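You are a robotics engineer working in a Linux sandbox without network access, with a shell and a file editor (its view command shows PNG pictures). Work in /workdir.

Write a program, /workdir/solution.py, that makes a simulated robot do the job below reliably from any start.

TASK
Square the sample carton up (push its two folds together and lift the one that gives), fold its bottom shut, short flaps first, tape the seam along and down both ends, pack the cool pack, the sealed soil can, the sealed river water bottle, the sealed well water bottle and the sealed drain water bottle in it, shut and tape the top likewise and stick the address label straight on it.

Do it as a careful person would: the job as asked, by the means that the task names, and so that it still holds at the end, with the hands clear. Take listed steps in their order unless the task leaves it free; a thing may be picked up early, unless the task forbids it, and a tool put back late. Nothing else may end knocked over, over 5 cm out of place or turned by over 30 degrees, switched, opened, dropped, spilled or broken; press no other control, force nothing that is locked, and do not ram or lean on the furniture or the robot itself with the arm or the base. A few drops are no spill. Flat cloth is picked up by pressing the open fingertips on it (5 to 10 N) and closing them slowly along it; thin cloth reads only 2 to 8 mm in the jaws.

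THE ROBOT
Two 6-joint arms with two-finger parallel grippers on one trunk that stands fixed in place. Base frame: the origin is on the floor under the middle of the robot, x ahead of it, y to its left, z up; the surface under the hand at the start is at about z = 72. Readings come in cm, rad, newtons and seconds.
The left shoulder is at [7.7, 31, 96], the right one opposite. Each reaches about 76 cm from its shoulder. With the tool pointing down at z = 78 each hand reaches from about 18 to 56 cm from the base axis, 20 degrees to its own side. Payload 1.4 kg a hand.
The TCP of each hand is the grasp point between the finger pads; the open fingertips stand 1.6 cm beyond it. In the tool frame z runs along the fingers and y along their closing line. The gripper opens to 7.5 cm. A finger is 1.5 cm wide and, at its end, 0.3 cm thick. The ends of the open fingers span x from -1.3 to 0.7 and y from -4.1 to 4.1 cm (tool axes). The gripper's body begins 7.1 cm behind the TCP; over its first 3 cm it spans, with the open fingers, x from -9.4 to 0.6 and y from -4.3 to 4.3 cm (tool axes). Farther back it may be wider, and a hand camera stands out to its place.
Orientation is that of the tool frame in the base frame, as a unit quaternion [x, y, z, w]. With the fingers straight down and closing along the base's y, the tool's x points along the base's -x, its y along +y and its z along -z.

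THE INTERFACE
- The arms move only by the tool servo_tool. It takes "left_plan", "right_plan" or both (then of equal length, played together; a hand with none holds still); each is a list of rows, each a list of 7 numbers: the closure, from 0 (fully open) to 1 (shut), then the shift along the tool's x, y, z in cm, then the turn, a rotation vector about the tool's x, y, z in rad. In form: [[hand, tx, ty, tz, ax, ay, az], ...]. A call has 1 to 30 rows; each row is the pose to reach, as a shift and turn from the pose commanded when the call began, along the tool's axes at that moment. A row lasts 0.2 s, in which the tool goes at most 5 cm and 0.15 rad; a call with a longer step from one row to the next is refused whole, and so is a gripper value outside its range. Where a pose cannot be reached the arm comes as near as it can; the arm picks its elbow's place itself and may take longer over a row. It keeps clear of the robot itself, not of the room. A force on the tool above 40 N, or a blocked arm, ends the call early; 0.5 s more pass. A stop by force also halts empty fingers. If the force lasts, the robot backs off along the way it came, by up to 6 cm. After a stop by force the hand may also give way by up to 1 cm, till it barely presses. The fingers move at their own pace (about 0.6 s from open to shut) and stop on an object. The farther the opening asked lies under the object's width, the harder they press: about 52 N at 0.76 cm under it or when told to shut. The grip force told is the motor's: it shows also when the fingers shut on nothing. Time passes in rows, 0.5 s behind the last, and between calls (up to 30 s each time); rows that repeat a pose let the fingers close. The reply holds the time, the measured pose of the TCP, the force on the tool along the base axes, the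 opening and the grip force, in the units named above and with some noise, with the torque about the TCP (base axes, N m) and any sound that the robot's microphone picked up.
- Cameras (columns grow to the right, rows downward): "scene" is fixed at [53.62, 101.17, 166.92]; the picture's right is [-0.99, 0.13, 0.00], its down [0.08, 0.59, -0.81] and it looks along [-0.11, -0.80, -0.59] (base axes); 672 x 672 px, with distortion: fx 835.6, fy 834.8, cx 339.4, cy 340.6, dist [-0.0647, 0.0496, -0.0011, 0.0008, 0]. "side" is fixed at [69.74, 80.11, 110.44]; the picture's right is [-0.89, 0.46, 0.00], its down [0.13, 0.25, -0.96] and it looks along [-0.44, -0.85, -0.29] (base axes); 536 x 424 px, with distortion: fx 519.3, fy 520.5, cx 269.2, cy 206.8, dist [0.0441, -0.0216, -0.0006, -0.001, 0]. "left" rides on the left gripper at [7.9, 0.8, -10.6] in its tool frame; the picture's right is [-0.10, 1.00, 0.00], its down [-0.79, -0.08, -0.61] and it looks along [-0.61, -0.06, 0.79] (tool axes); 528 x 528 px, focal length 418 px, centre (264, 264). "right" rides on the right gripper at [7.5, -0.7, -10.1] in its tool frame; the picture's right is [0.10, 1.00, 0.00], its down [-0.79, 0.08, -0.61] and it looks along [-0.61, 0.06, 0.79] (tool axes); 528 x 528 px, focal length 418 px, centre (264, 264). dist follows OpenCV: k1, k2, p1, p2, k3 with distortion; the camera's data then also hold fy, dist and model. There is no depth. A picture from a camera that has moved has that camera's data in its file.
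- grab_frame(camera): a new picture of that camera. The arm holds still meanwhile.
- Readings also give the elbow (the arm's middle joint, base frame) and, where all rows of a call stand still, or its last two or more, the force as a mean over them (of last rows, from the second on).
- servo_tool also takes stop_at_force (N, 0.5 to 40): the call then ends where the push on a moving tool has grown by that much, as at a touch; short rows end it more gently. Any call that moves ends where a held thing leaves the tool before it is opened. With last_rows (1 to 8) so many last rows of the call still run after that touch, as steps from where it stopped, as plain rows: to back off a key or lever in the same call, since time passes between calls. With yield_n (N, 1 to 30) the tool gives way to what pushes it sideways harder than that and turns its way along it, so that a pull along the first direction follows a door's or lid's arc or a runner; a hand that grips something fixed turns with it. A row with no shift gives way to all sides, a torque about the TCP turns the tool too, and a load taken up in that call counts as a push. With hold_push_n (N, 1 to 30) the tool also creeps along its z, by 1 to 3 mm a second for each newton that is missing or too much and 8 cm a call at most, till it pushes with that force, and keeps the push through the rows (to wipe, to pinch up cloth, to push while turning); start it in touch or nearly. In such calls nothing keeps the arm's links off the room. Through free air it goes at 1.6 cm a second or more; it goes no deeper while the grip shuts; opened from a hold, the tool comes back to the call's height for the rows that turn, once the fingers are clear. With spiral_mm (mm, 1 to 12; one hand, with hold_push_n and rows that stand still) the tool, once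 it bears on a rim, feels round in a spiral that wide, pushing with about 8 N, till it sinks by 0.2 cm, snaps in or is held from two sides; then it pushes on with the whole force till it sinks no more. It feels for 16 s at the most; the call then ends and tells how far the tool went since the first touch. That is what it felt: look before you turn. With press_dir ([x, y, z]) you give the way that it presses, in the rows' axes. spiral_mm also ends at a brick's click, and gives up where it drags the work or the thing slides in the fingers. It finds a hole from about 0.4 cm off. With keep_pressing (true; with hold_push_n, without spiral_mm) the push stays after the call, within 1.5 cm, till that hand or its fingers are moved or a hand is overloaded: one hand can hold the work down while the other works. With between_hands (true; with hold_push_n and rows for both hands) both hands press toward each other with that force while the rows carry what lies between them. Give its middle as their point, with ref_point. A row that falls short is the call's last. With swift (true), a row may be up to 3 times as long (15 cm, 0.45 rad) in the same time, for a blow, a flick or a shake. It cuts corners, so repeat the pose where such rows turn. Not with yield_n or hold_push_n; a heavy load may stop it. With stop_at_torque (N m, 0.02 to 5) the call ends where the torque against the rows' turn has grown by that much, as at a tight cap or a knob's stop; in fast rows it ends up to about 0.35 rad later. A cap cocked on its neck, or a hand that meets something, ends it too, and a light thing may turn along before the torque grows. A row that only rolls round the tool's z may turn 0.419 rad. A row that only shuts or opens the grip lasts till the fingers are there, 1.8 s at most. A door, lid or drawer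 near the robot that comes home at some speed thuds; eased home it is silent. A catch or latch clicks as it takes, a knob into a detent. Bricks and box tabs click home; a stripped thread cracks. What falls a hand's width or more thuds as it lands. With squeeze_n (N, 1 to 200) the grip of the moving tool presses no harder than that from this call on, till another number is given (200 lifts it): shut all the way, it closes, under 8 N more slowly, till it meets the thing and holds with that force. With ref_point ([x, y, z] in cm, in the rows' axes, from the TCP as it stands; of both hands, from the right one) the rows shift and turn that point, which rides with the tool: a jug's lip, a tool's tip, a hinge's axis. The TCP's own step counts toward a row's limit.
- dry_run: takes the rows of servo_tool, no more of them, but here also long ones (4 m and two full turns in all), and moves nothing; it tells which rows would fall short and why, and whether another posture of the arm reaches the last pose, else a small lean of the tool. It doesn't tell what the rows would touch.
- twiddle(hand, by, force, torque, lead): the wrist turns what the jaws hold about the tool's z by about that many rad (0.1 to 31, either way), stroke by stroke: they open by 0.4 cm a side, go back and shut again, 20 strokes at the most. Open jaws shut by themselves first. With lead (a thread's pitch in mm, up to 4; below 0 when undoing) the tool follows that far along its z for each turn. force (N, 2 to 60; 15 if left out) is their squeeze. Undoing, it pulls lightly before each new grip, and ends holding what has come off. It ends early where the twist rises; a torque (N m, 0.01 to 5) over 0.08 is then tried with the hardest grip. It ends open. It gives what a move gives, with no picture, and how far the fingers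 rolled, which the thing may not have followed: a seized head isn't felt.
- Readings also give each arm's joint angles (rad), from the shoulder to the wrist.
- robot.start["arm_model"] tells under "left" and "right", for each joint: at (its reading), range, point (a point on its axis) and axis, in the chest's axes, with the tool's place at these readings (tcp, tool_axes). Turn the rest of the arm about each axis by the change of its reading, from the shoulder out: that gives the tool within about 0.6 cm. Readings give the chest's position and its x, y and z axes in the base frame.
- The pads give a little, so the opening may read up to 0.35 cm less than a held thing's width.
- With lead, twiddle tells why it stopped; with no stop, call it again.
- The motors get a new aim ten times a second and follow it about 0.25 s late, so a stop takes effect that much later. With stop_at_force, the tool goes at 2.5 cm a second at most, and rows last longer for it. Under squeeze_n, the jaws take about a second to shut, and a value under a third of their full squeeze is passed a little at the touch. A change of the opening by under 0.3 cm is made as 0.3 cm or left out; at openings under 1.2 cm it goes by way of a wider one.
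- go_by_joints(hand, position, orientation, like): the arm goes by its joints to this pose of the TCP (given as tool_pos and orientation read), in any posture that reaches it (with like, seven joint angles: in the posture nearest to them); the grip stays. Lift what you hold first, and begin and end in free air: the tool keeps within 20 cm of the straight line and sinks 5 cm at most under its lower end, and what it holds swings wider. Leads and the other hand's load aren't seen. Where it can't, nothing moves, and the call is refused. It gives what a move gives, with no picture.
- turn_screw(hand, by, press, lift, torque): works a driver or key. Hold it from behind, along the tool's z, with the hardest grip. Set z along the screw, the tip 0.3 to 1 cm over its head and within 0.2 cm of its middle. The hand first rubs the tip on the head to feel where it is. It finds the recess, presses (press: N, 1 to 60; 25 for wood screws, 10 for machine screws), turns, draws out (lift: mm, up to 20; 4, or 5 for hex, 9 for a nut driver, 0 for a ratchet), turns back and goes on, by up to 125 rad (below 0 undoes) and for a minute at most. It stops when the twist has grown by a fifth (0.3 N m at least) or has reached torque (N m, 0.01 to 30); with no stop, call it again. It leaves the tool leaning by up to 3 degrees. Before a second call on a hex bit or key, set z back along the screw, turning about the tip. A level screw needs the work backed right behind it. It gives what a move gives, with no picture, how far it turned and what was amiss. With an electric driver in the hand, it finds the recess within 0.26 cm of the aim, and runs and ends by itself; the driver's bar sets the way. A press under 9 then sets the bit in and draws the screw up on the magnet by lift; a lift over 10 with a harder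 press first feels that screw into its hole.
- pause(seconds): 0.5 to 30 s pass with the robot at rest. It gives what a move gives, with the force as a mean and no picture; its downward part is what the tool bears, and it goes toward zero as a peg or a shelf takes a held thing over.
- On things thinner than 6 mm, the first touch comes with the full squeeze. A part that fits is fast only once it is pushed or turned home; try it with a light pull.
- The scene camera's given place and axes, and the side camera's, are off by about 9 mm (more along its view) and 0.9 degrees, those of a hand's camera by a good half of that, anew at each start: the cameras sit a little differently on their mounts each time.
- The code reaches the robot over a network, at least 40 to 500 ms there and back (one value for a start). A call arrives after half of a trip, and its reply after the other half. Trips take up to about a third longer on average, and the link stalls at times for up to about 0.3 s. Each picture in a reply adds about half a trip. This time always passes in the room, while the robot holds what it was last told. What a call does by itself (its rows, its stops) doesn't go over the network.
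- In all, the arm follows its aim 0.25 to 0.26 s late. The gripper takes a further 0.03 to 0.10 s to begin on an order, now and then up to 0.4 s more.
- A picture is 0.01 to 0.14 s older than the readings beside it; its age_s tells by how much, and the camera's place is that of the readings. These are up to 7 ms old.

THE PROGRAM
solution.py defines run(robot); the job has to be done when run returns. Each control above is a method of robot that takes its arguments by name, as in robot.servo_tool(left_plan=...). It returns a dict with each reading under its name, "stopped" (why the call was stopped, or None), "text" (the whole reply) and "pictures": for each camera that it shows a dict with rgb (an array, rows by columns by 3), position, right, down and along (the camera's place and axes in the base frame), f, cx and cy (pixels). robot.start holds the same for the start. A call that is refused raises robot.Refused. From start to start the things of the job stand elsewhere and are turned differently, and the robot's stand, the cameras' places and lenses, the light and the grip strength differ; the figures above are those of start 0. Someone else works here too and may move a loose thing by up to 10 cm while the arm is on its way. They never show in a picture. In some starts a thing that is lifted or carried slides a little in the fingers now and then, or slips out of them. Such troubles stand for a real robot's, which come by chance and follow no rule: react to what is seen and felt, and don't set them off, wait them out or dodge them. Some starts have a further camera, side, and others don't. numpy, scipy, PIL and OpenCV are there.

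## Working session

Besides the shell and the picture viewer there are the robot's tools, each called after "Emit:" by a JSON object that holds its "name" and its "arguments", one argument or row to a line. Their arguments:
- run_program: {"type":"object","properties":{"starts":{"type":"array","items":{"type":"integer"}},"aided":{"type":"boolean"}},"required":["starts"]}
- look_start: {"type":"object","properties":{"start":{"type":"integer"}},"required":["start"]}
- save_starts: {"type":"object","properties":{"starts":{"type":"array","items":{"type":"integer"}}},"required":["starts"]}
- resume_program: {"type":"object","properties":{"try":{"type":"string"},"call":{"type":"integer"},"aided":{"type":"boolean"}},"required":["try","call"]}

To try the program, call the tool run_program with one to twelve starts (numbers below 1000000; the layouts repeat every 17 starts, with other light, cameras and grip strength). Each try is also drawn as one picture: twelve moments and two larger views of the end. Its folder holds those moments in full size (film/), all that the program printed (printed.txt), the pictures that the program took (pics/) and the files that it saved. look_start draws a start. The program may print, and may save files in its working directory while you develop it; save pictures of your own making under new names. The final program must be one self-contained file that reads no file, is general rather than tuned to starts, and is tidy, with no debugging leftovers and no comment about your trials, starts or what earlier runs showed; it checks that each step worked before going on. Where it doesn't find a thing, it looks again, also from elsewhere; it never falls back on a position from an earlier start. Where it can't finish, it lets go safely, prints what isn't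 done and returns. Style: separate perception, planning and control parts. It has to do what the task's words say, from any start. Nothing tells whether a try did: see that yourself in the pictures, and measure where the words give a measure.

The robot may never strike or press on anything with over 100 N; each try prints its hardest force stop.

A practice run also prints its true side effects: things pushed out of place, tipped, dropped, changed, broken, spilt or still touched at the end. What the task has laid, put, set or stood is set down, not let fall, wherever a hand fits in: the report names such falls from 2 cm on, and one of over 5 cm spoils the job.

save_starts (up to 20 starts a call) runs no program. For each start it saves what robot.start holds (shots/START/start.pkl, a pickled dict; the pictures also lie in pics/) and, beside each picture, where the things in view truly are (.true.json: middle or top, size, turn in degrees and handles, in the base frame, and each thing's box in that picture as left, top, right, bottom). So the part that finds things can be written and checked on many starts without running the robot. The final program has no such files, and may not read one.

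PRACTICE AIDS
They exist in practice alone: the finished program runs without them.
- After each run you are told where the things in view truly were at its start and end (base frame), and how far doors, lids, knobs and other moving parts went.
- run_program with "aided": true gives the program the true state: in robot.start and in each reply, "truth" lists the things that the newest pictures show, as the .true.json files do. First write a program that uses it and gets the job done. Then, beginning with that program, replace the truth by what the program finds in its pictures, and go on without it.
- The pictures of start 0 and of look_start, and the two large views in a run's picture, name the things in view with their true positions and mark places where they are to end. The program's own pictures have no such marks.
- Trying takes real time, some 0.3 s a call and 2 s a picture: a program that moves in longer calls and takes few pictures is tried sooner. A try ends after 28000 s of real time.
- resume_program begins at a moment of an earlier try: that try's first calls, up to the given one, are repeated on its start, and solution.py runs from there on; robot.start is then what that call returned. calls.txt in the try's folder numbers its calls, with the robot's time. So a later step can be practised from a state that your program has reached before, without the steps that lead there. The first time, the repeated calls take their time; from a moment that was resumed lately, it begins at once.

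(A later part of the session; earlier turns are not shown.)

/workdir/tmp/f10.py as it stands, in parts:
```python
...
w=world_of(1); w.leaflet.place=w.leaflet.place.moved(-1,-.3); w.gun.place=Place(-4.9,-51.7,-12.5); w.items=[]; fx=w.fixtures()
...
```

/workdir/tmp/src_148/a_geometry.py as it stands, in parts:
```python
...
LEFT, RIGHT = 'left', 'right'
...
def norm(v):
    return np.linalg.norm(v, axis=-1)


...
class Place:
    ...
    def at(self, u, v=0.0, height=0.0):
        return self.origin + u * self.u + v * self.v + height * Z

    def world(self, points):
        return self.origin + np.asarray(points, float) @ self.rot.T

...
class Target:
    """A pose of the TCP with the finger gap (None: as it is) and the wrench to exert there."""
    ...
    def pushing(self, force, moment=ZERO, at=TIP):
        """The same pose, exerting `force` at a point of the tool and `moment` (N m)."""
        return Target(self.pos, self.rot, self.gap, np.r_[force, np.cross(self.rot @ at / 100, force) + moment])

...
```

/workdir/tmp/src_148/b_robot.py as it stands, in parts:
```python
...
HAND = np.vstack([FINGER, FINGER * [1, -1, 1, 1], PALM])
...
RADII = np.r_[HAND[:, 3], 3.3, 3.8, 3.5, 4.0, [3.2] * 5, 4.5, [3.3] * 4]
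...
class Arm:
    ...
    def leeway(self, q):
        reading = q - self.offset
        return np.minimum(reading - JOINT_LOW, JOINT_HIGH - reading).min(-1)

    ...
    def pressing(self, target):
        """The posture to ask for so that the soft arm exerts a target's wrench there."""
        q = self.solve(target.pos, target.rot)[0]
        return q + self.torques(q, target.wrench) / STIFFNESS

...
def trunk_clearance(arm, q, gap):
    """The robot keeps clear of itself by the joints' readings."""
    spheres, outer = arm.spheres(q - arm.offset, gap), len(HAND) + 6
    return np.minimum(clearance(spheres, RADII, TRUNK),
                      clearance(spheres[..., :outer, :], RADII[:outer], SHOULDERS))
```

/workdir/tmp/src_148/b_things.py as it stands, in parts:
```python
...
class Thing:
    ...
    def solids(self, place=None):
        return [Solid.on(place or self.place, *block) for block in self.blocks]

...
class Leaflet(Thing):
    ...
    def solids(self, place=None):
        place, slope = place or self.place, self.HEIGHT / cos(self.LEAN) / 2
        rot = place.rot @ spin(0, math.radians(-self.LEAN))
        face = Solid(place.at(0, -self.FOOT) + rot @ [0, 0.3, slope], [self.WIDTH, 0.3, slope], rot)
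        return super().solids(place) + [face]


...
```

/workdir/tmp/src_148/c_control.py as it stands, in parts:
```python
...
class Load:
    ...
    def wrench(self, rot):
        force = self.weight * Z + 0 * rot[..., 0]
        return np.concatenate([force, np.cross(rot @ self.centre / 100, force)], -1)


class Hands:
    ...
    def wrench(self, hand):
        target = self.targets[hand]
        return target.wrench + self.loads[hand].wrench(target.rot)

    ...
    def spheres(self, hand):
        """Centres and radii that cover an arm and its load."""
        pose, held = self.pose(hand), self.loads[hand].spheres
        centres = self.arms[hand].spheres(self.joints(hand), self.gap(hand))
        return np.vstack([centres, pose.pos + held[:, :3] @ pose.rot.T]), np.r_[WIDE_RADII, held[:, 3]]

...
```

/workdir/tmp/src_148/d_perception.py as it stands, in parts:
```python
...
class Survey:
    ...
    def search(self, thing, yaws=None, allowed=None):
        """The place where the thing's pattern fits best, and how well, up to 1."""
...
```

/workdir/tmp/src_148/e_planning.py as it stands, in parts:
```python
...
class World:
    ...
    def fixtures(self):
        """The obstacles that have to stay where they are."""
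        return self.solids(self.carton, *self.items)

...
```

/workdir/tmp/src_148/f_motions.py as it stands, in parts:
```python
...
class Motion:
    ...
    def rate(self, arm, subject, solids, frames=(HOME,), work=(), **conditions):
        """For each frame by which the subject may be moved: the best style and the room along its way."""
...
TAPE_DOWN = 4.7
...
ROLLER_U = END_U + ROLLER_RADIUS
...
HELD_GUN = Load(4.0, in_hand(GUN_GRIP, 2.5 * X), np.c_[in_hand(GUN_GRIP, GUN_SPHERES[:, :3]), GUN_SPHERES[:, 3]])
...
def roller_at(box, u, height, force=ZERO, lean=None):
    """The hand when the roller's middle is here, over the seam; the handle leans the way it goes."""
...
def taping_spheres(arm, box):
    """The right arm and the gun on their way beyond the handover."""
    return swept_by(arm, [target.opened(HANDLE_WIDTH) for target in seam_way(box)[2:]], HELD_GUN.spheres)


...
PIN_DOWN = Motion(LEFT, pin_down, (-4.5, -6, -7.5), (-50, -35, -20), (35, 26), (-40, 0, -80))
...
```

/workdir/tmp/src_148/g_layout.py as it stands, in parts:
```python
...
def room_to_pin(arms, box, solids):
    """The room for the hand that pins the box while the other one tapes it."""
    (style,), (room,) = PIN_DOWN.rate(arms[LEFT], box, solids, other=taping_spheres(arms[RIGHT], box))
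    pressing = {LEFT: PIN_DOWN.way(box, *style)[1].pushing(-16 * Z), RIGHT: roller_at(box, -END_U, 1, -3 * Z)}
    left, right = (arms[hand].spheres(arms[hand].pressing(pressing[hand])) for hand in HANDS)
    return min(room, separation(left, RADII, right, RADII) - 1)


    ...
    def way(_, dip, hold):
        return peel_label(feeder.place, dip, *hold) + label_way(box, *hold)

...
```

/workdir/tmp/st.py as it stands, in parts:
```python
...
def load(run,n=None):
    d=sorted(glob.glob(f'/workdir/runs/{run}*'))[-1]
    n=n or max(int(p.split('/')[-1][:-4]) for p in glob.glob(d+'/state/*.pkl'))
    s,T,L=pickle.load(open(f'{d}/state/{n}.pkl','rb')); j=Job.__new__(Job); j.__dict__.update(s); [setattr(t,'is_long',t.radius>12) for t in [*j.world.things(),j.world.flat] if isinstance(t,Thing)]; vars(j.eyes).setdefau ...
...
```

```bash
cd /workdir; cat src/g_layout.py; cat src/c_control.py | sed -n 95,200p
```

```text
# ---- where to work

DRIFT = -1.5, 0.9                        # how far squaring up pushes the carton, along u and v
FOOTPRINT = patch((-12, 12), (-8.4, 8.4), 3.0, 2.6)
BERTH = 2.0                              # the further room that the moving carton gets from the items


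def as_spheres(points, radius=0.0):
    return np.c_[points, np.full(len(points), radius)]


def room_for(spheres, solids):
    return float(clearance(spheres[:, :3], spheres[:, 3], solids))


def in_the_way(world, zone):
    return [item for item in world.items if room_for(zone, item.solids()) < 1.1]


def all_but_flap(box, side):
    return [panel for index, panel in enumerate(box.panels()) if index != 2 * SIDES.index(side) + 1]


def box_steps(box):
    """The motions at a standing box, each with what it has to keep clear of."""
    steps = [(motion, {}) for motion in (SKI_ON, *ROLL_LONG.values(), *SHUT_LONG.values())]
    steps += [(TAPE_SEAM, {'held': HELD_GUN.spheres})]
    for hand in HANDS:
        steps += [(FOLD_SHORT[hand], {'work': all_but_flap(box, END[hand])}), (BACK_WALL[hand], {'work': box.panels()})]
    return steps


def plan_holding(world, arms, work):
    """Where both hands can hold the tube square, near the work place, and how much room they have there."""
    box, fixtures = Box(HOME, 90), world.fixtures()
    swings = grid((0, -8, -16, -24, -32), (0, -3))
    places = [work.moved(shift - HALF_LENGTH, yaw=swing).moved(HALF_LENGTH) for swing, shift in swings]
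    feet = np.array([place.world(FOOTPRINT) for place in places])
    rooms = np.min([world.table.inset(feet).min(-1) + 1, clearance(feet, 0.0, fixtures)]
                   + [motion.rate(arms[motion.hand], box, fixtures, places)[1]
                      for motion in (*HOLD_SQUARE.values(), FOLD_SHORT[LEFT])], 0)
    best = (np.minimum(rooms, 2.5) + swings @ [0.03, 0.08]).argmax()
    return places[best], rooms[best]


def room_to_pin(arms, box, solids):
    """The room for the hand that pins the box while the other one tapes it."""
    (style,), (room,) = PIN_DOWN.rate(arms[LEFT], box, solids, other=taping_spheres(arms[RIGHT], box))
    pressing = {LEFT: PIN_DOWN.way(box, *style)[1].pushing(-16 * Z), RIGHT: roller_at(box, -END_U, 1, -3 * Z)}
    left, right = (arms[hand].spheres(arms[hand].pressing(pressing[hand])) for hand in HANDS)
    return min(room, separation(left, RADII, right, RADII) - 1)


def plan_work(world, arms):
    """Places for folding and taping, best first, each with its merit and the spheres it needs free."""
    fixtures, floor = world.fixtures(), patch((-12.5, 12.5), (-12.5, 9), 3.0, 2.6)
    places = [Place(*numbers) for numbers in grid(np.arange(38, 55, 2), np.arange(-28, 1, 2), (-45, -52, -60))]
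    places = [place for place in places if world.table.inset(place.world(floor)).min() > 0
              and clearance(place.world(floor), 0.0, fixtures) > 1.5]
    box, rooms = Box(HOME, 90), np.full(len(places), 3.0)
    turning = [(motion, {'work': swing_of(box)}) for motion in TURN_OVER.values()]
    for subject, steps in ((box.upright(), [(REACH_IN, {})] + box_steps(box.upright())),
                           (box, box_steps(box) + turning),
                           ((after_swing(HOME), box.upright()), [(RAISE_BOX[RIGHT], {})])):
        for motion, conditions in steps:
            taping = motion is TAPE_SEAM                            # the gun is then in the hand
            solids = world.solids(world.carton, *world.items, *[world.gun] * taping)
            if places:
                ease_there = motion.rate(arms[motion.hand], subject, solids, places, **conditions)[1]
                rooms = np.minimum(rooms, ease_there + 1.0 * taping)
                places, rooms = list(itertools.compress(places, rooms > -1)), rooms[rooms > -1]
    rooms = np.minimum(rooms, [min(room_to_pin(arms, taped, fixtures) for taped in (box.at(at), box.at(at).upright()))
                               for at in places])
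    plans = []
    for place, room in zip(places, rooms):
        near = [beside for other, beside in zip(places, rooms)
                if other.yaw == place.yaw and other.distance(place) < 2.5]
        holding, room_there = plan_holding(world, arms, place)
        room = min(room_there, 0.6 * room + 0.4 * np.mean((near + [-1] * 4)[:5]))   # the box is never quite in place
        zone = np.vstack([as_spheres(place.world(floor), BERTH), as_spheres(holding.world(FOOTPRINT), BERTH),
                          TURN_OVER[LEFT].sweep(box.at(place), (0, 22, 0)),
                          TURN_OVER[RIGHT].sweep(box.at(place), (50, 45, 30))])
        plans.append((min(room, 2) + 0.2 * room - 0.3 * len(in_the_way(world, zone)), place, zone))
    return sorted(plans, key=lambda plan: -plan[0])


def plan_last_place(world, arms):
    """The nearest place for the finished box that leaves room to put the gun back."""
    box = world.carton
    shifts = grid(np.arange(-8, 9, 2), np.arange(-8, 17, 2), (0,))
    places, solids = [Place(*numbers) for numbers in box.place.numbers + shifts], world.solids(box)
    feet = np.array([place.world(FOOTPRINT) for place in places])
    rooms = np.min([clearance(feet, 0.0, world.gun.solids(world.gun_home)) - 1, clearance(feet, 0.0, solids) - 1,
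                    world.table.inset(feet).min(-1)]
                   + [motion.rate(arms[motion.hand], box.at(HOME), solids, places)[1]
                      for motion in BACK_WALL.values()], 0)
    return places[(np.minimum(rooms, 2) - norm(shifts) / 12).argmax()]


def slide_path(world, goal):
    """Places for the flat carton on its way to a goal, or None."""
    start, outline = world.carton.place.moved(8), border((-19.6, 19.6), (-FLAT_SIDE, FLAT_SIDE), 0.6)
    end, best = goal.moved(8), (0.1, None)
    for early, bulge in itertools.product((1, 2, 0.5), (ZERO, 5 * start.v, -5 * start.v, -5 * start.u)):
        middles = [Place(*(start.toward(end, share).origin + 4 * share * (1 - share) * bulge)[:2],
                         start.toward(end, share ** early).yaw) for share in np.linspace(0, 1, 9)]
        rooms = clearance(np.array([middle.world(outline) for middle in middles]), 0.0, world.fixtures() + TRUNK)
        room = min(1.5, (rooms + np.linspace(1, 0, 9) ** 4)[1:].min())
        if room > best[0] + 0.2 and world.table.inset(np.array([middle.origin for middle in middles])).min() > 5:
            best = room, [middle.moved(-8) for middle in middles]
    return best[1]


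def plan_slide(world, arms, places, solids):
    """The ways of two fingertips, far apart, that press on the flat carton and lead it through these places."""
    spots = grid(np.arange(-9, 27, 7), (-10.5, 0, 10.5), [1.0])
    tips = np.stack([place.world(spots) for place in places], 1)
    styles = grid((0, 30, -30), (70, 55, 88, 104), (0, 60, -60))
    spot, rooms, rots, spheres = np.arange(len(spots)).repeat(3), {}, {}, {}
    for hand, arm in arms.items():
        head, dip, roll = styles.T[:, None, :, None]
        rot = aim(bearing(tips - arm.base)[:, None] + head, dip, roll)
        room = ease(arm, (tips[:, None] - rot @ TIP)[:, :, ::2], rot[:, :, ::2], 0, solids).min(-1)
        merit = np.minimum(room, 3) - np.linspace(0, 0.3, len(styles))
        style = (merit.reshape(len(spots), 3, -1).argmax(-1) + np.arange(3) * len(styles) // 3).ravel()
        rots[hand], rooms[hand] = rot[spot, style], np.minimum(room[spot, style], world.table.inset(tips).min(1)[spot])
        spheres[hand] = arm.spheres(arm.solve(tips[spot] - rots[hand] @ TIP, rots[hand])[0][:, ::4])
    room, span = np.minimum(rooms[LEFT][:, None], rooms[RIGHT]), norm(spots[spot][:, None] - spots[spot])
    left, right = np.nonzero((room > 0.3) & (span > 12))
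    apart = separation(spheres[LEFT][left], WIDE_RADII, spheres[RIGHT][right], WIDE_RADII).min(-1)
    room = np.minimum(room[left, right], apart - 2)
    if not np.any(room > 0.3):
        return None
    best = np.where(room > 0.3, np.minimum(room, 2.5) + np.minimum(span[left, right], 26) / 6, 0).argmax()
    return {hand: [Target.tip(tip, rot, 0) for tip, rot in zip(tips[spot[index]], rots[hand][index])]
            for hand, index in ((LEFT, left[best]), (RIGHT, right[best]))}


def tube_sweep(lying, standing):
    """Points of the tube on its way from lying to standing."""
    corners = lying.place.local(np.vstack(lying.pieces())) - FLAT_SIDE * Y
    corners = np.vstack([corners, (corners[:, None] + corners[::5]).reshape(-1, 3)[::7] / 2])
    stages = [(lying, 0, 0), (lying, 24, 0)] + carry_stages(lying, standing)
    points = np.vstack([box.place.world(corners @ spin(0, math.radians(tilt)) + FLAT_SIDE * Y) + height * Z
                        for box, tilt, height in stages + [(stages[-1][0], 90, 0)]])
    return np.maximum(points, [-np.inf, -np.inf, TABLE_Z + 2])


def plan_raising(arms, lying, place, solids):
    """How to stand the lying tube up at a place: the room, the hand, its style and the standing tube."""
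    best = (-np.inf,)
    for twist in (0, -15, 12, -30):
        standing = Box(place.moved(yaw=twist), lying.shear)
        room = min(3, clearance(tube_sweep(lying, standing), 0.0, solids + TRUNK) + 1,
                   *(Motion(hand, lambda box: [pinch_end(box, hand).opened(5).backed(off) for off in (0, PINCH_HOVER)])
                     .rate(arms[hand], standing, solids)[1][0] for hand in HANDS))
        for hand in HANDS:
            (style,), (ease_of_arm,) = RAISE_BOX[hand].rate(arms[hand], (lying, standing), solids)
            if min(room, ease_of_arm) > best[0] + 0.2:
                best = min(room, ease_of_arm), hand, style, standing
    return best


def raising_zone(lying, hand, style, standing, berth=BERTH):
    return np.vstack([as_spheres(tube_sweep(lying, standing), berth), FORK_FLAP[hand].sweep(lying, style)])


def plan_squaring(world, arms, work, zone):
    """The place for squaring the carton up, with its merit and all spheres that have to be free."""
    fixtures, sheet = world.fixtures(), patch(FLAT_ENDS, (-FLAT_SIDE, FLAT_SIDE), 0.6, 3.0)
    tips = np.array([[FLAT_ENDS[0] - 3, 0, 0], [FLAT_ENDS[1] + 3, 0, 0], [0, FLAT_SIDE, 0]])
    for step in (1, 0.5):                                           # where places are scarce, they are sought closer
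        places = [world.carton.place] + [Place(*numbers).moved(-8) for numbers in grid(
            np.arange(28, 54, 1.5 * step), np.arange(-32, 16, 2 * step), np.arange(-135, -44, 6 * step))]
        places = [place for place in places if world.table.inset(place.world(tips)).min() > 2
                  and world.table.inset(place.world(sheet)).min() > -6 and place.world(sheet)[:, 0].min() > 16.5
                  and clearance(place.world(sheet), 0.0, fixtures) > 0.8]
        if len(places) > 200:
            break
    if not places:
        return None
    ratings = [motion.rate(arms[motion.hand], HOME, fixtures, places) for motion in (STOP_FOLD, LIFT_FOLD)]
    tube = Box(HOME.moved(*DRIFT), TUBE_SHEAR, True)
    forking = np.maximum(*(FORK_FLAP[hand].rate(arms[hand], tube, fixtures, places)[1] for hand in HANDS))
    rooms = np.min([ratings[0][1], ratings[1][1], forking], 0)

    def merit(place, room, spheres):
        return (min(room, 2) + 0.2 * min(room, 3) - 0.4 * len(in_the_way(world, spheres))
                - place.distance(work) / 60 + 0.4 * (place is world.carton.place))

    plans = []
    for index in np.flatnonzero(rooms > -0.6):
        place = places[index]
        spheres = np.vstack([zone, as_spheres(place.moved(*DRIFT).world(sheet), BERTH),
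                             STOP_FOLD.sweep(place, ratings[0][0][index]),
                             LIFT_FOLD.sweep(place, ratings[1][0][index])])
        plans.append((merit(place, rooms[index], spheres), place, rooms[index], spheres))
    best, (holding, _) = None, plan_holding(world, arms, work)
    for bound, place, room, spheres in sorted(plans, key=lambda plan: -plan[0])[:40]:
        if best and best[0] >= bound:
            break
        lying = Box(place.moved(*DRIFT), TUBE_SHEAR, True)
        raising, hand, style, standing = plan_raising(arms, lying, holding, fixtures)
        path = slide_path(world, place) if raising > -0.6 else None
        if path and plan_slide(world, arms, path[:5], fixtures) and plan_slide(world, arms, path[4:], fixtures):
            spheres = np.vstack([spheres, raising_zone(lying, hand, style, standing),
                                 *(as_spheres(stop.world(sheet), BERTH / 2) for stop in path[1:])])
            if not best or merit(place, min(room, raising), spheres) > best[0]:
                best = merit(place, min(room, raising), spheres), place, spheres
    return best


def plan_layout(world, arms):
    """Where to square up, where to work, and the spheres that the items have to be clear of."""
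    tried, best = [], None
    for merit, work, zone in plan_work(world, arms):
        if len(tried) < (2 if best else 6) and all(work.distance(other) > 4 for other in tried):
            tried.append(work)
            squaring = plan_squaring(world, arms, work, zone)
            if squaring and (not best or merit + squaring[0] > best[0]):
                best = merit + squaring[0], squaring[1], work, squaring[2]
    if not best:
        raise Setback('no room to work in')
    return best[1:]


def plan_labelling(world, arms):
    """The dip at the feeder and the hold on the label that leave the most room, there and at the box."""
    box, feeder = world.carton, world.feeder

    def way(_, dip, hold):
        return peel_label(feeder.place, dip, *hold) + label_way(box, *hold)

    motion = Motion(LEFT, way, (28, 20, 36), LABEL_HOLDS, awkward=lambda dip, hold: hold[0] != 0)
    (style,), (room,) = motion.rate(arms[LEFT], None, world.solids(box, feeder), work=box.solids() + feeder.solids())
    return style, room
        """In free air: rows are relative, so after a stop the command is given once as an absolute pose."""
        if hand in self.adrift:
            pos, rot = self.command[hand]
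            with suppress(Setback):
                self.call('go_by_joints', hand=hand, position=pos.tolist(),
                          orientation=Rotation.from_matrix(rot).as_quat().tolist(),
                          like=list(self.reading[hand + '_joint angles']))
                self.adrift.remove(hand)

    def move(self, speed=2.0, turn_rate=7.0, ramp=1.0, rest=1, **ways):
        """Go straight through each hand's way points, the hands in step.

        speed, turn_rate and ramp bound the cm, degrees and newtons of change in one row.
        """
        ways = {hand: way if isinstance(way, list) else [way] for hand, way in ways.items()}
        now = {hand: self.targets[hand] for hand in ways}
        paths = {hand: [] for hand in ways}
        for index in range(max(map(len, ways.values()))):
            ahead, rows = {}, 1
            for hand, way in ways.items():
                a, b = now[hand], way[min(index, len(way) - 1)]
                if not b.wrench.any() and not self.loads[hand].weight:
                    b = self.arms[hand].within_reach(b)
                ahead[hand] = b if b.gap is not None else b.opened(a.gap)
                rows = max(rows, norm(b.pos - a.pos) / speed, norm(b.wrench[:3] - a.wrench[:3]) / ramp,
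                           math.degrees(norm(to_rotvec(a.rot.T @ b.rot))) / turn_rate)
            rows = math.ceil(rows - 1e-6)
            for hand in ways:
                paths[hand] += [now[hand].toward(ahead[hand], (row + 1) / rows) for row in range(rows)]
            now = ahead
        self.play({hand: path + path[-1:] * rest for hand, path in paths.items()})

    def follow(self, hand, postures, gap, pace=1.0):
        """Go through postures, straight in joint space."""
        arm, path, self.droop[hand] = self.arms[hand], [], np.zeros(6)
        for a, b in zip(postures, postures[1:]):
            line = arm.pose(np.linspace(a, b, 8))[0]
            rows = math.ceil(max(np.abs(b - a).max() / 0.11, norm(np.diff(line, axis=0)).sum() / 3.5, 1) / pace)
            path += [Target(*arm.pose(a + (b - a) * min(1, row / rows)), gap) for row in range(1, rows + 2)]
        self.play({hand: path + path[-1:]})

    def grip(self, hand, gap, rest=2, **options):
        self.play({hand: [self.targets[hand].opened(gap)] * (1 + rest)}, **options)

    def grip_gently(self, hand):
        """Close slowly, so that a round thing that is badly caught does not shoot out; then hold firmly."""
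        try:
            self.grip(hand, 0, squeeze_n=7)
        finally:
            self.grip(hand, 0, squeeze_n=200)

    def bear_down(self, hand, force):
        """Press down where the hand is, but not so hard that the robot takes the arm's giving for a jam."""
        arm, target = self.arms[hand], self.targets[hand].slack().shifted(self.lag(hand) * (X + Y))
        give = norm(arm.pose(arm.pressing(target.pushing(-Z)))[0] - target.pos)
        for share in (1, 0.85, 0.7):
            with suppress(Stopped):
                return self.move(**{hand: target.pushing(-share * min(force, 9.6 / give) * Z)})
        raise Setback('the hand cannot bear down')

    def relax(self, *hands):
        """Let the hands' push fade."""
        self.move(**{hand: self.targets[hand].slack() for hand in hands})

    def settle(self, *hands, within=0.5):
        """In free air: learn how far the joints rest off their targets and make up for it."""
        off = [hand for hand in hands if norm(self.lag(hand)) > within]
        for hand in off:
            target = self.targets[hand]
            error = self.arms[hand].solve(target.pos, target.rot)[0] - self.joints(hand)
            error[np.abs(error) < 0.004] = 0
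            self.droop[hand] = np.clip(self.droop[hand] + 0.85 * error, -0.035, 0.035)
            self.drag[hand] = np.where(error, np.sign(error), self.drag[hand])
        if off:
            self.move(**{hand: self.targets[hand] for hand in off})

    def descend(self, hand, *way):
        """Come down to a target that lies close over something hard."""
        self.move(1.2, **{hand: [*way[:-1], way[-1].raised(1.4)]})
        self.settle(hand, within=0.4)
        self.move(CREEP, **{hand: way[-1]})

    def skim(self, hand, start, way):
        """Go a level way in short steps, keeping the height closely, till something holds the hand back."""
        trim = 0.0
        for distance in np.arange(0, norm(way), 0.6):
            self.move(CREEP, **{hand: start.shifted(distance * unit(way) + trim * Z)})
            if self.lag(hand) @ unit(way) < -0.7:
                return
            trim -= 0.7 * (self.lag(hand)[2] + trim)
        raise Setback('nothing was felt')

    def commands(self, hand, path):
        """The poses to ask for so that the soft arm comes to the path's targets."""
        arm, path = self.arms[hand], [self.targets[hand]] + path
        rots = np.array([target.rot for target in path])
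        q, leeway = arm.solve(np.array([target.pos for target in path]), rots)
        if leeway.min() < min(leeway[0], 0) - 0.15:
            raise Setback('a way is out of reach')
        wrench = np.array([target.wrench for target in path]) + self.loads[hand].wrench(rots)
        drags = [self.drag[hand]]
        for step in np.diff(q, axis=0):
            drags.append(np.clip(drags[-1] + step / math.radians(0.4), -1, 1))
        self.drag[hand], drags = drags[-1], np.array(drags)
        q += arm.torques(q, wrench) / STIFFNESS + STICTION * drags + self.droop[hand] - arm.bending(q, wrench, drags)
        return list(zip(*arm.pose(np.clip(q[1:], JOINT_LOW + 0.01, JOINT_HIGH - 0.01))))
```

```bash
cd /workdir; sed -n 60,94p src/c_control.py; sed -n 200,250p src/c_control.py; cd dev; ./show seam_way ease centre_box  Worker.centre_box; grep -n "START_LEAN\|END_LEAN\|HANDOVER_U =" ../src/f_motions.py | head -5; cd ..; sed -n 566,590p runs/146_start131/log.txt | cut -c1-210; grep -n "go_by_joints" -B4 -A2 runs/148_start148/calls.txt | tr '\n' ';' | cut -c1-1500; echo; grep -n "go_by_joints" -B4 -A2 runs/148_start151/calls.txt | tr '\n' ';'
```

```text
        target = self.targets[hand]
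        return target.wrench + self.loads[hand].wrench(target.rot)

    def joints(self, hand):
        q = self.read_joints(hand)
        return q + self.arms[hand].bending(q, self.wrench(hand), self.drag[hand])

    def pose(self, hand):
        """Where the hand truly is."""
        return Target(*self.arms[hand].pose(self.joints(hand)), self.gap(hand))

    def gap(self, hand):
        return float(self.reading[hand + '_finger_gap'])

    def lag(self, hand, offset=TIP):
        """How far a point of the tool has stayed off its target."""
        return self.pose(hand).point(offset) - self.targets[hand].point(offset)

    def spheres(self, hand):
        """Centres and radii that cover an arm and its load."""
        pose, held = self.pose(hand), self.loads[hand].spheres
        centres = self.arms[hand].spheres(self.joints(hand), self.gap(hand))
        return np.vstack([centres, pose.pos + held[:, :3] @ pose.rot.T]), np.r_[WIDE_RADII, held[:, 3]]

    def heard(self, word):
        return word in self.sounds

    # ---- moves

    def adopt(self, hand):
        """Take the present pose as the hand's target."""
        pose = self.pose(hand)
        self.targets[hand] = Target(pose.pos, pose.rot, self.targets[hand].gap)

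    def anchor(self, hand):
        return list(zip(*arm.pose(np.clip(q[1:], JOINT_LOW + 0.01, JOINT_HIGH - 0.01))))

    def play(self, paths, **options):
        """Send each hand's targets as rows; a row is split where its command would step too far."""
        wanted = {hand: self.commands(hand, path) for hand, path in paths.items()}
        now, rows = {hand: self.command[hand] for hand in paths}, []
        for index in range(len(next(iter(paths.values())))):
            steps = {hand: (wanted[hand][index][0] - pos, to_rotvec(rot.T @ wanted[hand][index][1]))
                     for hand, (pos, rot) in now.items()}
            parts = math.ceil(max(1, *(max(norm(shift) / self.ROW_SHIFT, norm(twist) / self.ROW_TURN)
                                       for shift, twist in steps.values())))
            for share in np.arange(1, parts + 1) / parts:
                rows.append({hand: (pos + share * steps[hand][0], rot @ from_rotvec(share * steps[hand][1]),
                                    paths[hand][index]) for hand, (pos, rot) in now.items()})
            now = {hand: wanted[hand][index] for hand in paths}
        for first in range(0, len(rows), self.CALL_ROWS):
            self.send(rows[first:first + self.CALL_ROWS], options)

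    def plans(self, rows):
        """The rows as the robot takes them: shifts and turns from each hand's present command."""
        plans = {}
        for hand in rows[0]:
            origin, axes = self.command[hand]
            plans[hand + '_plan'] = [
                [float(np.clip(1 - target.gap / FULL_GAP, 0, 1)), *((pos - origin) @ axes).tolist(),
                 *to_rotvec(axes.T @ rot).tolist()] for pos, rot, target in (row[hand] for row in rows)]
        return plans

    def note(self, row):
        for hand, (pos, rot, target) in row.items():
            self.command[hand], self.targets[hand] = (pos, rot), target

    def send(self, rows, options):
        start = {hand: (*self.command[hand], self.targets[hand]) for hand in rows[0]}
        reply = self.call('servo_tool', **self.plans(rows), **options)
        short = re.search(r'out of reach.*?row (\d+)', reply['text'])
        played = [start] + rows[:int(short[1]) if short else None]
        self.note(played[-1])
        if short and not reply['stopped']:                          # back to the last pose that was in reach
            reply = self.call('servo_tool', **self.plans(played[-2:-1]))
            self.note(played[-2])
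            self.adrift.update(start)
        if reply['stopped']:                                        # the robot now holds the poses that it has got to
            for hand in HANDS:
                self.command[hand] = self.read_pose(hand)
                self.adopt(hand)
            self.adrift.update(HANDS)
        if short or reply['stopped']:
            raise Stopped(reply['stopped'] or 'the arm cannot go there')
# e_planning.py
def ease(arm, pos, rot, gap, solids, **conditions):
    """Like room_left, for poses of the tool; nearness to the joints' limits counts as lack of room."""
    q, leeway = arm.solve(pos, rot)
    room, gap = np.array(20 * leeway), np.broadcast_to(gap, leeway.shape).ravel()
    able = np.flatnonzero(room > -1.5)
    for batch in np.array_split(able, 1 + len(able) // 800) if len(able) else ():
        room.flat[batch] = np.minimum(room.flat[batch],
                                      room_left(arm, q.reshape(-1, 6)[batch], gap[batch], solids, **conditions))
    return room
# f_motions.py
def seam_way(box):
    return [roller_at(box, *stop) for stop in (
        (ROLLER_U + 3, -TAPE_DOWN), (ROLLER_U, 4), (HANDOVER_U, 1), (-2, 1), (-7, 1), (-ROLLER_U, 1),
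        (-ROLLER_U, -2), (-ROLLER_U, -TAPE_DOWN), (-ROLLER_U - 1, -TAPE_DOWN, ZERO, CUT_LEAN))]
# o_turn.py
    def centre_box(self):
        """Slide the box back to the work place, between a fingertip on each end wall."""
        hands = self.hands
        for _ in range(3):
            box = self.world.carton
            off = max(box.place.distance(self.work) / 2.2, abs(wrap(box.place.yaw - self.work.yaw)) / 7)
            if off < 1 or box.lying:
                return
            goal = box.at(box.place.toward(self.work, min(1, 2.5 / off)))
            styles = {hand: self.style(BACK_WALL[hand], box, work=box.panels()) for hand in HANDS}
            def clamp(at, index, squeeze=0.0, drag=ZERO):
                return {hand: BACK_WALL[hand].way(at, *styles[hand])[index].pushing(drag - sign * squeeze * at.place.u)
                        for hand, sign in OUTWARD.items()}
            weight = self.CARTON_WEIGHT + sum(item.weight for item in self.world.packed)
            self.approach(**clamp(box, 0))
            hands.move(0.6, **clamp(box, 1))
            hands.move(ramp=0.7, **clamp(box, 1, self.SQUEEZE))
            self.check_clamp()
            self.world.carton = goal
            drag = 0.3 * weight * unit(goal.place.origin - box.place.origin + 1e-6)
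            hands.move(0.5, 2, **clamp(goal, 1, self.SQUEEZE, drag))
            hands.move(1.0, ramp=0.7, **{hand: [clamp(goal, 1)[hand], clamp(goal, 0)[hand]] for hand in HANDS})
            self.find_box(1, 3)
276:START_LEAN, END_LEAN, CUT_LEAN = 10, 54, 34
279:HANDOVER_U = 3.5                         # from here on the tape holds the flaps
298:        lean = np.interp(u, (-9, HANDOVER_U), (np.interp(height, (-TAPE_DOWN, -1), (END_LEAN, at_edge)), START_LEAN))
#599 roll:3288 R 46,-14,111 e0.0,-0.2,0.0 a1 g2.2 F-1,0,-8 | roller 9.5,-0.2,1.7 
#600 roll:3288 R 45,-13,111 e0.2,-0.3,0.0 a1 g2.2 F-1,0,-8 | roller 8.3,-0.0,1.7  heard: rip
#601 roll:3288 R 44,-12,111 e0.2,-0.2,0.0 a1 g2.2 F-1,0,-8 | roller 6.8,-0.0,1.8  heard: rip
#602 roll:3288 R 43,-11,111 e0.1,-0.2,0.0 a1 g2.2 F-1,0,-8 | roller 5.3,-0.1,1.7 
#603 roll:3288 R 42,-10,111 e0.1,-0.3,0.0 a1 g2.2 F-1,0,-8 | roller 3.9,-0.1,1.7  heard: rip
#604 roll:3288 R 42,-10,111 e0.0,-0.3,0.1 a1 g2.2 F0,0,-10 | roller 3.8,0.0,1.8 
#605 tape_seam:3370 L 39,-2,94 e-0.2,0.1,0.0 a0 g0.0 
#606 tape_seam:3370 L 39,-2,92 e-0.0,0.1,0.0 a0 g0.0 
#607 tape_seam:3371 L 39,-2,90 e0.1,-0.1,0.6 a1 g0.0 F0,0,-3 
#608 bear_down:796 L 39,-2,90 e0.1,-0.1,0.9 a2 g0.0 F0,0,-16 
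#609 roll:3288 R 42,-10,111 e0.0,-0.3,0.0 a1 g2.2 F0,0,-8 | roller 3.8,-0.1,1.7 
#610 roll:3288 R 39,-7,111 e0.3,-0.5,-0.0 a2 g2.2 F0,0,-8 | roller 3.0,-0.1,1.7  heard: rip
#611 roll:3288 R 37,-4,111 e0.3,-0.5,-0.1 a1 g2.2 F0,0,-8 | roller 1.5,-0.1,1.7 
#612 roll:3288 R 34,-2,110 e0.2,-0.5,-0.3 a1 g2.2 F0,0,-8 | roller 0.2,-0.1,1.5  heard: rip
#613 roll:3288 R 32,1,109 e0.4,-0.3,-0.3 a2 g2.2 F0,0,-8 | roller -1.2,0.1,1.5  heard: rip
#614 roll:3288 R 29,3,107 e0.2,-0.4,-0.4 a1 g2.2 F0,0,-8 | roller -2.7,-0.1,1.4 
#615 roll:3288 R 27,5,106 e0.2,-0.3,-0.4 a1 g2.2 F0,0,-8 | roller -4.1,0.1,1.4  heard: rip
#616 roll:3288 R 25,7,104 e0.2,-0.3,-0.3 a1 g2.2 F0,0,-8 | roller -5.6,0.1,1.4  heard: rip
#617 roll:3288 R 23,9,102 e0.2,-0.2,-0.1 a1 g2.2 F0,0,-8 | roller -7.1,0.2,1.3  heard: rip
#619 roll:3288 R 21,11,100 e0.7,-0.5,0.4 a3 g2.2 F0,0,-8 | roller -8.2,0.2,1.2 STOP the arm cannot go there
Setback while trying to tape the bottom: the arm cannot go there
#621 let_go:3625 L 39,-2,90 e-0.0,-0.1,0.6 a2 g0.0 | R 21,11,100 e0.4,-0.2,0.2 a2 g2.2 | roller -8.2,0.3,1.2 
#622 withdraw:2526 L 39,-2,90 e-0.2,-0.3,1.1 a3 g1.6 
   T [33.6, -13.6, 85.1] yaw -42 tilt 90 |
#623 withdraw:2534 L 39,2,92 e0.1,0.2,-0.3 a0 g1.6 
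331-331 791.9 s servo_tool;332-332 793.2 s servo_tool;333-333 795.0 s servo_tool;334-334 800.4 s servo_tool;335:335 801.2 s go_by_joints;336-336 801.2 s grab_frame;337-337 808.0 s servo_tool;--;408-408 983.7 s servo_tool;409-409 985.1 s servo_tool;410-410 986.9 s servo_tool;411-411 993.0 s servo_tool;412:412 993.8 s go_by_joints;413-413 993.8 s grab_frame;414-414 1000.7 s servo_tool;--;485-485 1183.7 s servo_tool;486-486 1185.0 s servo_tool;487-487 1186.8 s servo_tool;488-488 1191.7 s servo_tool;489:489 1192.4 s go_by_joints;490-490 1192.5 s grab_frame;491-491 1196.7 s servo_tool;--;571-571 1404.0 s servo_tool;572-572 1405.3 s servo_tool;573-573 1407.1 s servo_tool;574-574 1411.3 s servo_tool;575:575 1412.1 s go_by_joints;576-576 1412.2 s grab_frame;577-577 1417.2 s servo_tool;--;648-648 1598.6 s servo_tool;649-649 1599.9 s servo_tool;650-650 1601.7 s servo_tool;651-651 1606.1 s servo_tool;652:652 1606.9 s go_by_joints;653-653 1606.9 s grab_frame;654-654 1610.4 s servo_tool;

302-302 696.8 s servo_tool;303-303 698.2 s servo_tool;304-304 700.0 s servo_tool;305-305 704.8 s servo_tool;306:306 705.7 s go_by_joints;307-307 705.8 s grab_frame;308-308 710.1 s servo_tool;--;815-815 1857.6 s servo_tool;816-816 1859.4 s servo_tool;817-817 1860.8 s servo_tool;818-818 1865.6 s servo_tool;819:819 1866.4 s go_by_joints;820-820 1866.5 s grab_frame;821-821 1871.0 s servo_tool;--;830-830 1885.7 s grab_frame;831-831 1886.3 s grab_frame;832-832 1886.5 s grab_frame;833-833 1890.6 s servo_tool;834:834 1891.4 s go_by_joints;835-835 1891.4 s grab_frame;836-836 1898.4 s servo_tool;
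```

```bash
cd /workdir; ls runs/146_start131 | head -30; grep -rn "out of reach" runs/146_start131/*.txt | head -3 | cut -c1-400; sed -n 280,333p runs/148_start148/calls.txt | awk '{printf "%s:%.1f%s ", $1, $2-p, ($4=="servo_tool"?"":$4); p=$2}'; echo; echo; sed -n 250,304p runs/148_start151/calls.txt | awk '{printf "%s:%.1f%s ", $1, $2-p, ($4=="servo_tool"?"":$4); p=$2}'; echo; cat tmp/st.py; cd dev; ./show room_left separation
```

```text
calls.txt
film
film.png
free.pkl
log.txt
pics
printed.txt
sol_copy.py
solution.py
state
280:663.4 281:0.0grab_frame 282:0.1grab_frame 283:2.1 284:2.0 285:1.4 286:3.8 287:7.1 288:3.3 289:2.2 290:3.0 291:1.9 292:1.8 293:1.3 294:1.4 295:3.3 296:1.6 297:1.5 298:1.6 299:1.6 300:1.5 301:1.4 302:6.6 303:1.1 304:2.6 305:3.3 306:1.4 307:2.6 308:2.5 309:2.6 310:2.5 311:2.6 312:2.5 313:2.4 314:2.4 315:2.4 316:1.7 317:1.4 318:1.1 319:1.0 320:0.7 321:4.0 322:1.4 323:1.7 324:2.0 325:2.0 326:4.2 327:7.5 328:6.5 329:5.5 330:2.6 331:3.8 332:1.3 333:1.8 

250:585.8 251:1.4 252:1.4 253:1.4 254:1.4 255:6.6 256:0.8 257:2.6 258:3.4 259:1.4 260:2.8 261:2.6 262:2.6 263:2.6 264:2.6 265:2.6 266:2.6 267:2.4 268:2.4 269:1.8 270:1.4 271:1.2 272:1.2 273:2.0 274:2.0 275:1.2 276:1.6 277:1.8 278:1.1 279:1.7 280:1.6 281:1.6 282:1.6 283:2.4 284:0.8 285:4.0 286:1.0 287:1.6 288:0.8 289:1.0 290:0.9 291:0.9 292:0.8 293:1.5 294:1.7 295:2.0 296:2.0 297:4.6 298:6.8 299:6.0 300:1.0 301:2.6 302:3.2 303:1.4 304:1.8 
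import sys,pickle,glob,time; sys.path.insert(0,'/workdir/dev')
import sol
from sol import *
from plan import why
np.set_printoptions(precision=1,suppress=True,linewidth=220)
def load(run,n=None):
    d=sorted(glob.glob(f'/workdir/runs/{run}*'))[-1]
    n=n or max(int(p.split('/')[-1][:-4]) for p in glob.glob(d+'/state/*.pkl'))
    s,T,L=pickle.load(open(f'{d}/state/{n}.pkl','rb')); j=Job.__new__(Job); j.__dict__.update(s); [setattr(t,'is_long',t.radius>12) for t in [*j.world.things(),j.world.flat] if isinstance(t,Thing)]; vars(j.eyes).setdefault('greys',{k:np.array([.04,-.09,0]) for k in j.eyes.told_mounts}); return j,T
import json
def picture(j,path,posture=None):
    d=json.load(open(path[:-4]+'.json')); d['rgb']=cv2.imread(path)[...,::-1]; name=path[:-4].split('_')[-1]
    class R:
        Refused=Exception
        def grab_frame(s,camera): return {'pictures':{camera:d},'text':''}
    j.hands.robot=R(); return j.eyes.take(name)
import os
def frames(run):
    run=sorted(glob.glob('/workdir/runs/'+run+'*'))[-1]
    calls=[int(l.split()[0]) for l in open(run+'/calls.txt') if 'grab_frame' in l]
    fs=[f for f in sorted(glob.glob(run+'/pics/*.png'),key=lambda f:int(os.path.basename(f).split('_')[0])) if '/000_' not in f]
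    return dict(zip(calls[len(calls)-len(fs):],fs))
def proj(p,P):
    px=p.project(P); return px[0] if isinstance(px,tuple) else px
# a_geometry.py
def separation(centres, radii, other_centres, other_radii):
    """Least distance between two sets of spheres."""
    squares = ((centres ** 2).sum(-1)[..., :, None] + (other_centres ** 2).sum(-1)[..., None, :]
               - 2 * centres @ np.swapaxes(other_centres, -1, -2))
    return (np.sqrt(np.maximum(squares, 0)) - radii[:, None] - other_radii).min((-1, -2))
# e_planning.py
def room_left(arm, q, gap, solids, other=None, held=(), work=()):
    """How much room (cm) an arm has in these postures; only the fingertips may touch the table.
    `other` holds the other arm's spheres, `held` those of a load in the tool frame; `work` is a bar to the arm alone.
    """
    spheres = arm.spheres(q, gap)
    room = [trunk_clearance(arm, q, gap) - 1.5, clearance(spheres, RADII, solids),
            clearance(spheres[..., len(HAND):, :], RADII[len(HAND):], work) + 2,
            ((spheres[..., PAST_TIP, 2] - RADII[PAST_TIP] - TABLE_Z) / TAPER).min(-1)]
    if other is not None:
        room.append(separation(spheres, WIDE_RADII, *other))
    if len(held):
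        pos, rot = arm.pose(q)
        load = pos[..., None, :] + held[:, :3] @ np.swapaxes(rot, -1, -2)
        links = slice(len(HAND) + 4, None)
        room += [clearance(load, held[:, 3], [*solids, *TRUNK, *SHOULDERS]),
                 (load[..., 2] - held[:, 3] - TABLE_Z).min(-1),
                 separation(load, held[:, 3], spheres[..., links, :], RADII[links])]
        if other is not None:
            room.append(separation(load, held[:, 3], *other))
    return np.min(room, 0)
```

```bash
cd /workdir; ls runs/146_start131/state; grep -n "^F \|   box " runs/146_start131/log.txt | cut -c1-160 | sed -n 1,30p; cat > tmp/r1.py <<'EOF'
from st import *
import re
def study(j,box,name):
    arms=j.arms; w=j.world
    (style,),(room,)=PIN_DOWN.rate(arms[LEFT],box,w.solids(w.carton),other=taping_spheres(arms[RIGHT],box))
    pin=PIN_DOWN.way(box,*style)[1]
    ql=arms[LEFT].pressing(pin.pushing(-16*Z)); L=arms[LEFT].spheres(ql-arms[LEFT].offset)
    out=[]
    for u,h,f in ((-7,1,-7.5*Z),(-9.5,1,-7.5*Z),(-11,1,-6*Z),(-12.2,1,-6*Z),(-13,1,-6*Z),(-ROLLER_U,-2.3,6*X),(-ROLLER_U,-TAPE_DOWN,6*X)):
        t=roller_at(box,u,h,f); t=Target(t.pos,t.rot,t.gap,t.wrench+HELD_GUN.wrench(t.rot))
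        q=arms[RIGHT].pressing(t); R=arms[RIGHT].spheres(q-arms[RIGHT].offset,2.2)
        d=norm(L[:,None]-R)-RADII[:,None]-RADII; a,b=np.unravel_index(d.argmin(),d.shape)
        out.append(f'{d.min():.1f}({a-len(HAND)},{b-len(HAND)}) t{trunk_clearance(arms[RIGHT],q,2.2):.1f} l{arms[RIGHT].leeway(q):.2f}')
    print(name,box.place.numbers,style,round(room,1),round(room_to_pin(arms,box,w.fixtures()),1),'|',' | '.join(out))
for run in sorted(glob.glob('/workdir/runs/146_*')):
    log=open(run+'/log.txt').read(); m=re.search(r'checkpoint (\d+) 6 fold',log)
    j,T=load(run.split('/')[-1],int(m[1])); study(j,j.world.carton.at(angles=[90]*4),run[-3:]); print('    work',j.work.numbers)
    if run.endswith('131'):
        for n in sorted(int(p.split('/')[-1][:-4]) for p in glob.glob(run+'/state/*.pkl'))[-2:]:
            j,T=load('146_start131',n); study(j,j.world.carton.at(angles=[90]*4),n)
EOF
cd tmp; python3 r1.py
```

```text
218.pkl
258.pkl
271.pkl
326.pkl
356.pkl
44.pkl
873.pkl
912.pkl
index.txt
88:   box  [  39.4   -8.6 -157.8    4.9   -0.4    0.6   -0.6    2.6] err [-1.1 -1.2 -1.8  2.9 -0.4  0.6 -0.6  2.6] 0.97
119:   box  [  39.7   -8.3 -157.3    4.     0.7   -1.1    0.     0.5] err [-0.8 -0.9 -1.3  2.   0.7 -1.1  0.   0.5] 1.02
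164:F [  40.   -4. -105.] W [ 40.  -8. -52.] gun [ 12.2 -52.2 424.9] [ 10.4 -36.5 321.7]
207:   box  [  44.3    5.6 -106.    49.     0.5    1.9    1.5    0.4] err [-0.6 -1.3 -1.  -1.   0.5  1.9  1.5  0.4] 1.04
224:   box  [ 36.5  -8.  -81.6  47.3  -1.2   1.9   1.1  -0.7] err [-0.9 -1.1 -1.6 -1.1 -0.4  0.4  0.7 -0.8] 1.06
275:   box  [ 39.1  -8.8 -49.3  87.3   0.7   0.8  71.4  -0.9] err [-1.2 -1.4 -2.3  0.   0.1 -0.6 -7.4  0.6] 0.99
308:   box  [ 39.2  -9.  -50.   87.2  64.4  -2.6  71.5   0.4] err [-1.2 -1.2 -2.  -0.4  nan -1.2 -1.4  1.8] 0.89
345:   box  [ 39.8  -9.8 -50.   88.   88.2  28.1  88.2  42.4] err [-1.1 -1.2 -2.   0.5  0.3  1.2 -0.1  4.4] 0.98
347:   box  [ 39.8  -9.9 -49.9  88.   88.2  27.7  87.3  40.6] err [-1.1 -1.3 -1.9  0.5  0.3  0.8 -1.   2.6] 0.96
364:   box  [ 39.7  -9.9 -48.3  88.4  90.   90.   89.9  90.1] err [-1.2 -1.2 -1.3  0.1 -0.  -0.3 -0.1 -0.2] 1.15
423:   box  [ 38.8  -9.1 -47.6  87.8  87.6  54.   87.1  56.9] err [-1.2 -1.2 -1.6 -0.2 -1.2  0.9 -1.8  3.7] 0.96
443:   box  [ 38.8  -9.1 -47.3  88.7  90.   89.8  89.9  89.2] err [-1.  -1.2 -2.3  1.1 -0.  -0.5 -0.1 -1.1] 1.13
514:   box  [ 38.2  -8.7 -44.4  87.1  85.7  53.6  86.5  53.6] err [-1.  -1.1 -1.4 -0.9 -3.1  0.5 -2.3  0.4] 0.96
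546:   box  [ 38.   -8.8 -43.5  87.4  91.1  91.9  90.   87.9] err [-0.9 -1.1 -1.5 -0.6  1.1  1.6  0.  -2.4] 1.03
606:   box  [ 38.6  -7.9 -43.2  87.1  87.3  89.   84.9  81. ] err [-0.8 -1.  -1.2 -0.9 -2.7 -1.3 -5.1 -9.3] 0.98
618:   box  [ 38.3  -8.1 -43.6  88.4  90.   89.9  89.9  89.7] err [-1.  -1.2 -1.6  0.2  0.  -0.4 -0.1 -0.6] 1.05
674:   box  [ 38.6  -6.7 -43.3  87.7  90.2  93.3  86.3  87.8] err [-1.1 -1.2 -1.3 -0.3  0.2  3.  -3.7 -2.5] 0.95
703:   box  [ 38.7  -6.9 -43.6  88.2  89.9  89.1  89.9  89.9] err [-0.9 -1.2 -1.6  0.5 -0.1 -1.2 -0.1 -0.4] 1.04
758:   box  [ 39.2  -6.1 -41.3  87.3  92.5  86.   87.1  79.2] err [ -0.8  -1.2  -1.3  -0.2   2.6  -4.2  -2.8 -11. ] 0.94
769:   box  [ 39.1  -6.1 -42.3  88.9  90.   89.6  89.9  88.6] err [-0.9 -1.1 -2.3  1.5 -0.  -0.7 -0.1 -1.7] 0.99
119 [ 39.5 -16.7 -60.7] (-6, -35, 26, -40) 2.4 2.4 | 5.7(9,-19) t7.5 l0.42 | 5.2(11,-19) t5.4 l0.32 | 3.8(11,-19) t5.0 l0.29 | 2.8(11,-19) t4.7 l0.27 | 2.2(11,-19) t4.7 l0.26 | 5.3(11,-10) t5.7 l0.17 | 6.7(9,-19) t7.2 l0.27
    work [ 40. -16. -60.]
120 [ 39.6 -13.  -58.5] (-6, -35, 26, -40) 2.4 2.4 | 6.7(4,-31) t8.1 l0.49 | 5.3(11,-10) t6.6 l0.39 | 3.9(11,-17) t6.1 l0.36 | 3.0(11,-17) t5.7 l0.34 | 2.4(11,-17) t5.4 l0.33 | 5.3(11,-10) t6.7 l0.24 | 7.4(10,1) t8.1 l0.34
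    work [ 40. -12. -60.]
121 [ 38.6 -16.7 -58.2] (-4.5, -35, 26, -40) 2.7 2.7 | 7.0(9,-19) t6.6 l0.43 | 6.1(11,-19) t3.9 l0.32 | 4.9(11,-19) t3.2 l0.29 | 4.0(11,-19) t2.8 l0.28 | 3.6(11,-19) t2.6 l0.27 | 6.4(11,-17) t3.9 l0.17 | 8.1(9,-19) t5.9 l0.27
    work [ 40. -16. -60.]
122 [ 37.5 -16.7 -58.9] (-4.5, -35, 26, -40) 2.7 2.7 | 7.4(9,-19) t5.6 l0.42 | 5.8(11,-19) t3.0 l0.32 | 4.8(11,-19) t2.4 l0.29 | 4.1(11,-19) t2.1 l0.28 | 3.6(11,-19) t1.9 l0.27 | 6.2(11,-19) t3.0 l0.17 | 8.5(9,-19) t4.9 l0.27
    work [ 38. -16. -60.]
124 [ 37.9 -13.5 -62.7] (-7.5, -35, 26, -40) 2.0 1.7 | 6.4(10,-19) t7.1 l0.37 | 4.2(11,-10) t5.7 l0.28 | 3.0(12,-10) t5.3 l0.26 | 1.8(12,-10) t4.8 l0.24 | 1.1(12,-10) t4.5 l0.23 | 3.6(12,1) t5.9 l0.14 | 5.7(11,1) t7.5 l0.22
    work [ 38. -14. -60.]
126 [ 37.  -10.5 -58.8] (-7.5, -35, 26, -40) 1.1 0.9 | 6.3(12,-8) t5.3 l0.35 | 4.1(12,-10) t4.0 l0.25 | 2.6(12,-10) t3.5 l0.23 | 1.5(12,-19) t3.1 l0.22 | 0.7(12,-19) t2.8 l0.21 | 3.8(12,-10) t4.2 l0.11 | 6.4(11,1) t5.8 l0.20
    work [ 38. -10. -60.]
127 [ 38.9 -18.  -58.6] (-4.5, -35, 26, -40) 2.7 2.7 | 6.5(4,-31) t7.9 l0.41 | 6.4(10,-19) t5.2 l0.30 | 5.3(11,-19) t4.5 l0.27 | 4.3(11,-19) t4.1 l0.25 | 3.7(11,-19) t3.8 l0.24 | 6.8(11,-10) t5.1 l0.15 | 7.5(9,-19) t7.2 l0.25
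    work [ 40. -16. -60.]
128 [ 41.9 -16.4 -56.1] (-4.5, -35, 26, -40) 2.4 2.4 | 6.2(9,-19) t9.3 l0.51 | 5.9(10,-19) t6.6 l0.48 | 4.8(11,-19) t5.9 l0.46 | 3.8(11,-19) t5.4 l0.44 | 3.2(11,-19) t5.1 l0.43 | 6.1(10,-19) t6.5 l0.35 | 6.8(9,-19) t8.7 l0.46
    work [ 42. -16. -60.]
129 [ 39.4 -10.7 -51.9] (-4.5, -35, 26, -40) 2.7 2.7 | 8.0(11,-34) t5.7 l0.49 | 6.4(12,-34) t3.3 l0.38 | 5.1(12,-19) t2.8 l0.36 | 4.1(12,-19) t2.6 l0.34 | 3.4(12,-19) t2.5 l0.33 | 6.6(11,-19) t3.6 l0.24 | 9.2(12,-8) t5.3 l0.34
    work [ 40. -10. -52.]
131 [ 39.8  -9.9 -49.9] (-4.5, -35, 26, -40) 2.7 2.7 | 6.9(11,-34) t4.5 l0.56 | 4.9(12,-19) t1.9 l0.45 | 3.8(12,-19) t1.4 l0.42 | 2.9(13,-34) t1.1 l0.40 | 2.4(13,-34) t1.0 l0.39 | 4.6(12,-19) t2.1 l0.30 | 7.3(11,-19) t3.9 l0.41
    work [ 40.  -8. -52.]
873 [ 39.1  -6.1 -42.3] (-4.5, -35, 26, -40) 2.7 2.7 | 7.6(12,-34) t2.7 l0.60 | 5.8(13,-34) t-0.5 l0.49 | 5.2(13,-34) t-1.3 l0.47 | 4.8(13,-34) t-1.7 l0.45 | 4.6(13,-34) t-1.9 l0.44 | 5.7(12,-19) t-0.6 l0.36 | 7.8(12,-34) t1.9 l0.46
912 [ 39.1  -6.1 -42.3] (-4.5, -35, 26, -40) 2.7 2.7 | 7.6(12,-34) t2.7 l0.60 | 5.8(13,-34) t-0.5 l0.49 | 5.2(13,-34) t-1.3 l0.47 | 4.8(13,-34) t-1.7 l0.45 | 4.6(13,-34) t-1.9 l0.44 | 5.7(12,-19) t-0.6 l0.36 | 7.8(12,-34) t1.9 l0.46
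133 [ 41.  -14.6 -60.2] (-7.5, -35, 26, -40) 2.2 2.2 | 6.5(9,-19) t8.8 l0.49 | 5.7(11,-19) t7.2 l0.39 | 4.2(11,-19) t6.7 l0.36 | 3.2(11,-19) t6.3 l0.34 | 2.5(11,-19) t6.0 l0.33 | 5.5(11,-10) t7.4 l0.24 | 7.4(9,-17) t8.8 l0.34
    work [ 42. -14. -60.]
135 [ 37.4 -21.4 -57.4] (-4.5, -35, 26, -40) 2.7 2.7 | 8.5(4,-31) t5.4 l0.35 | 8.7(10,-19) t3.0 l0.28 | 7.8(11,-19) t2.3 l0.25 | 7.0(11,-19) t1.7 l0.23 | 6.5(11,-19) t1.4 l0.22 | 9.1(11,-19) t2.8 l0.13 | 9.5(9,-19) t4.9 l0.23
    work [ 38. -20. -60.]
```

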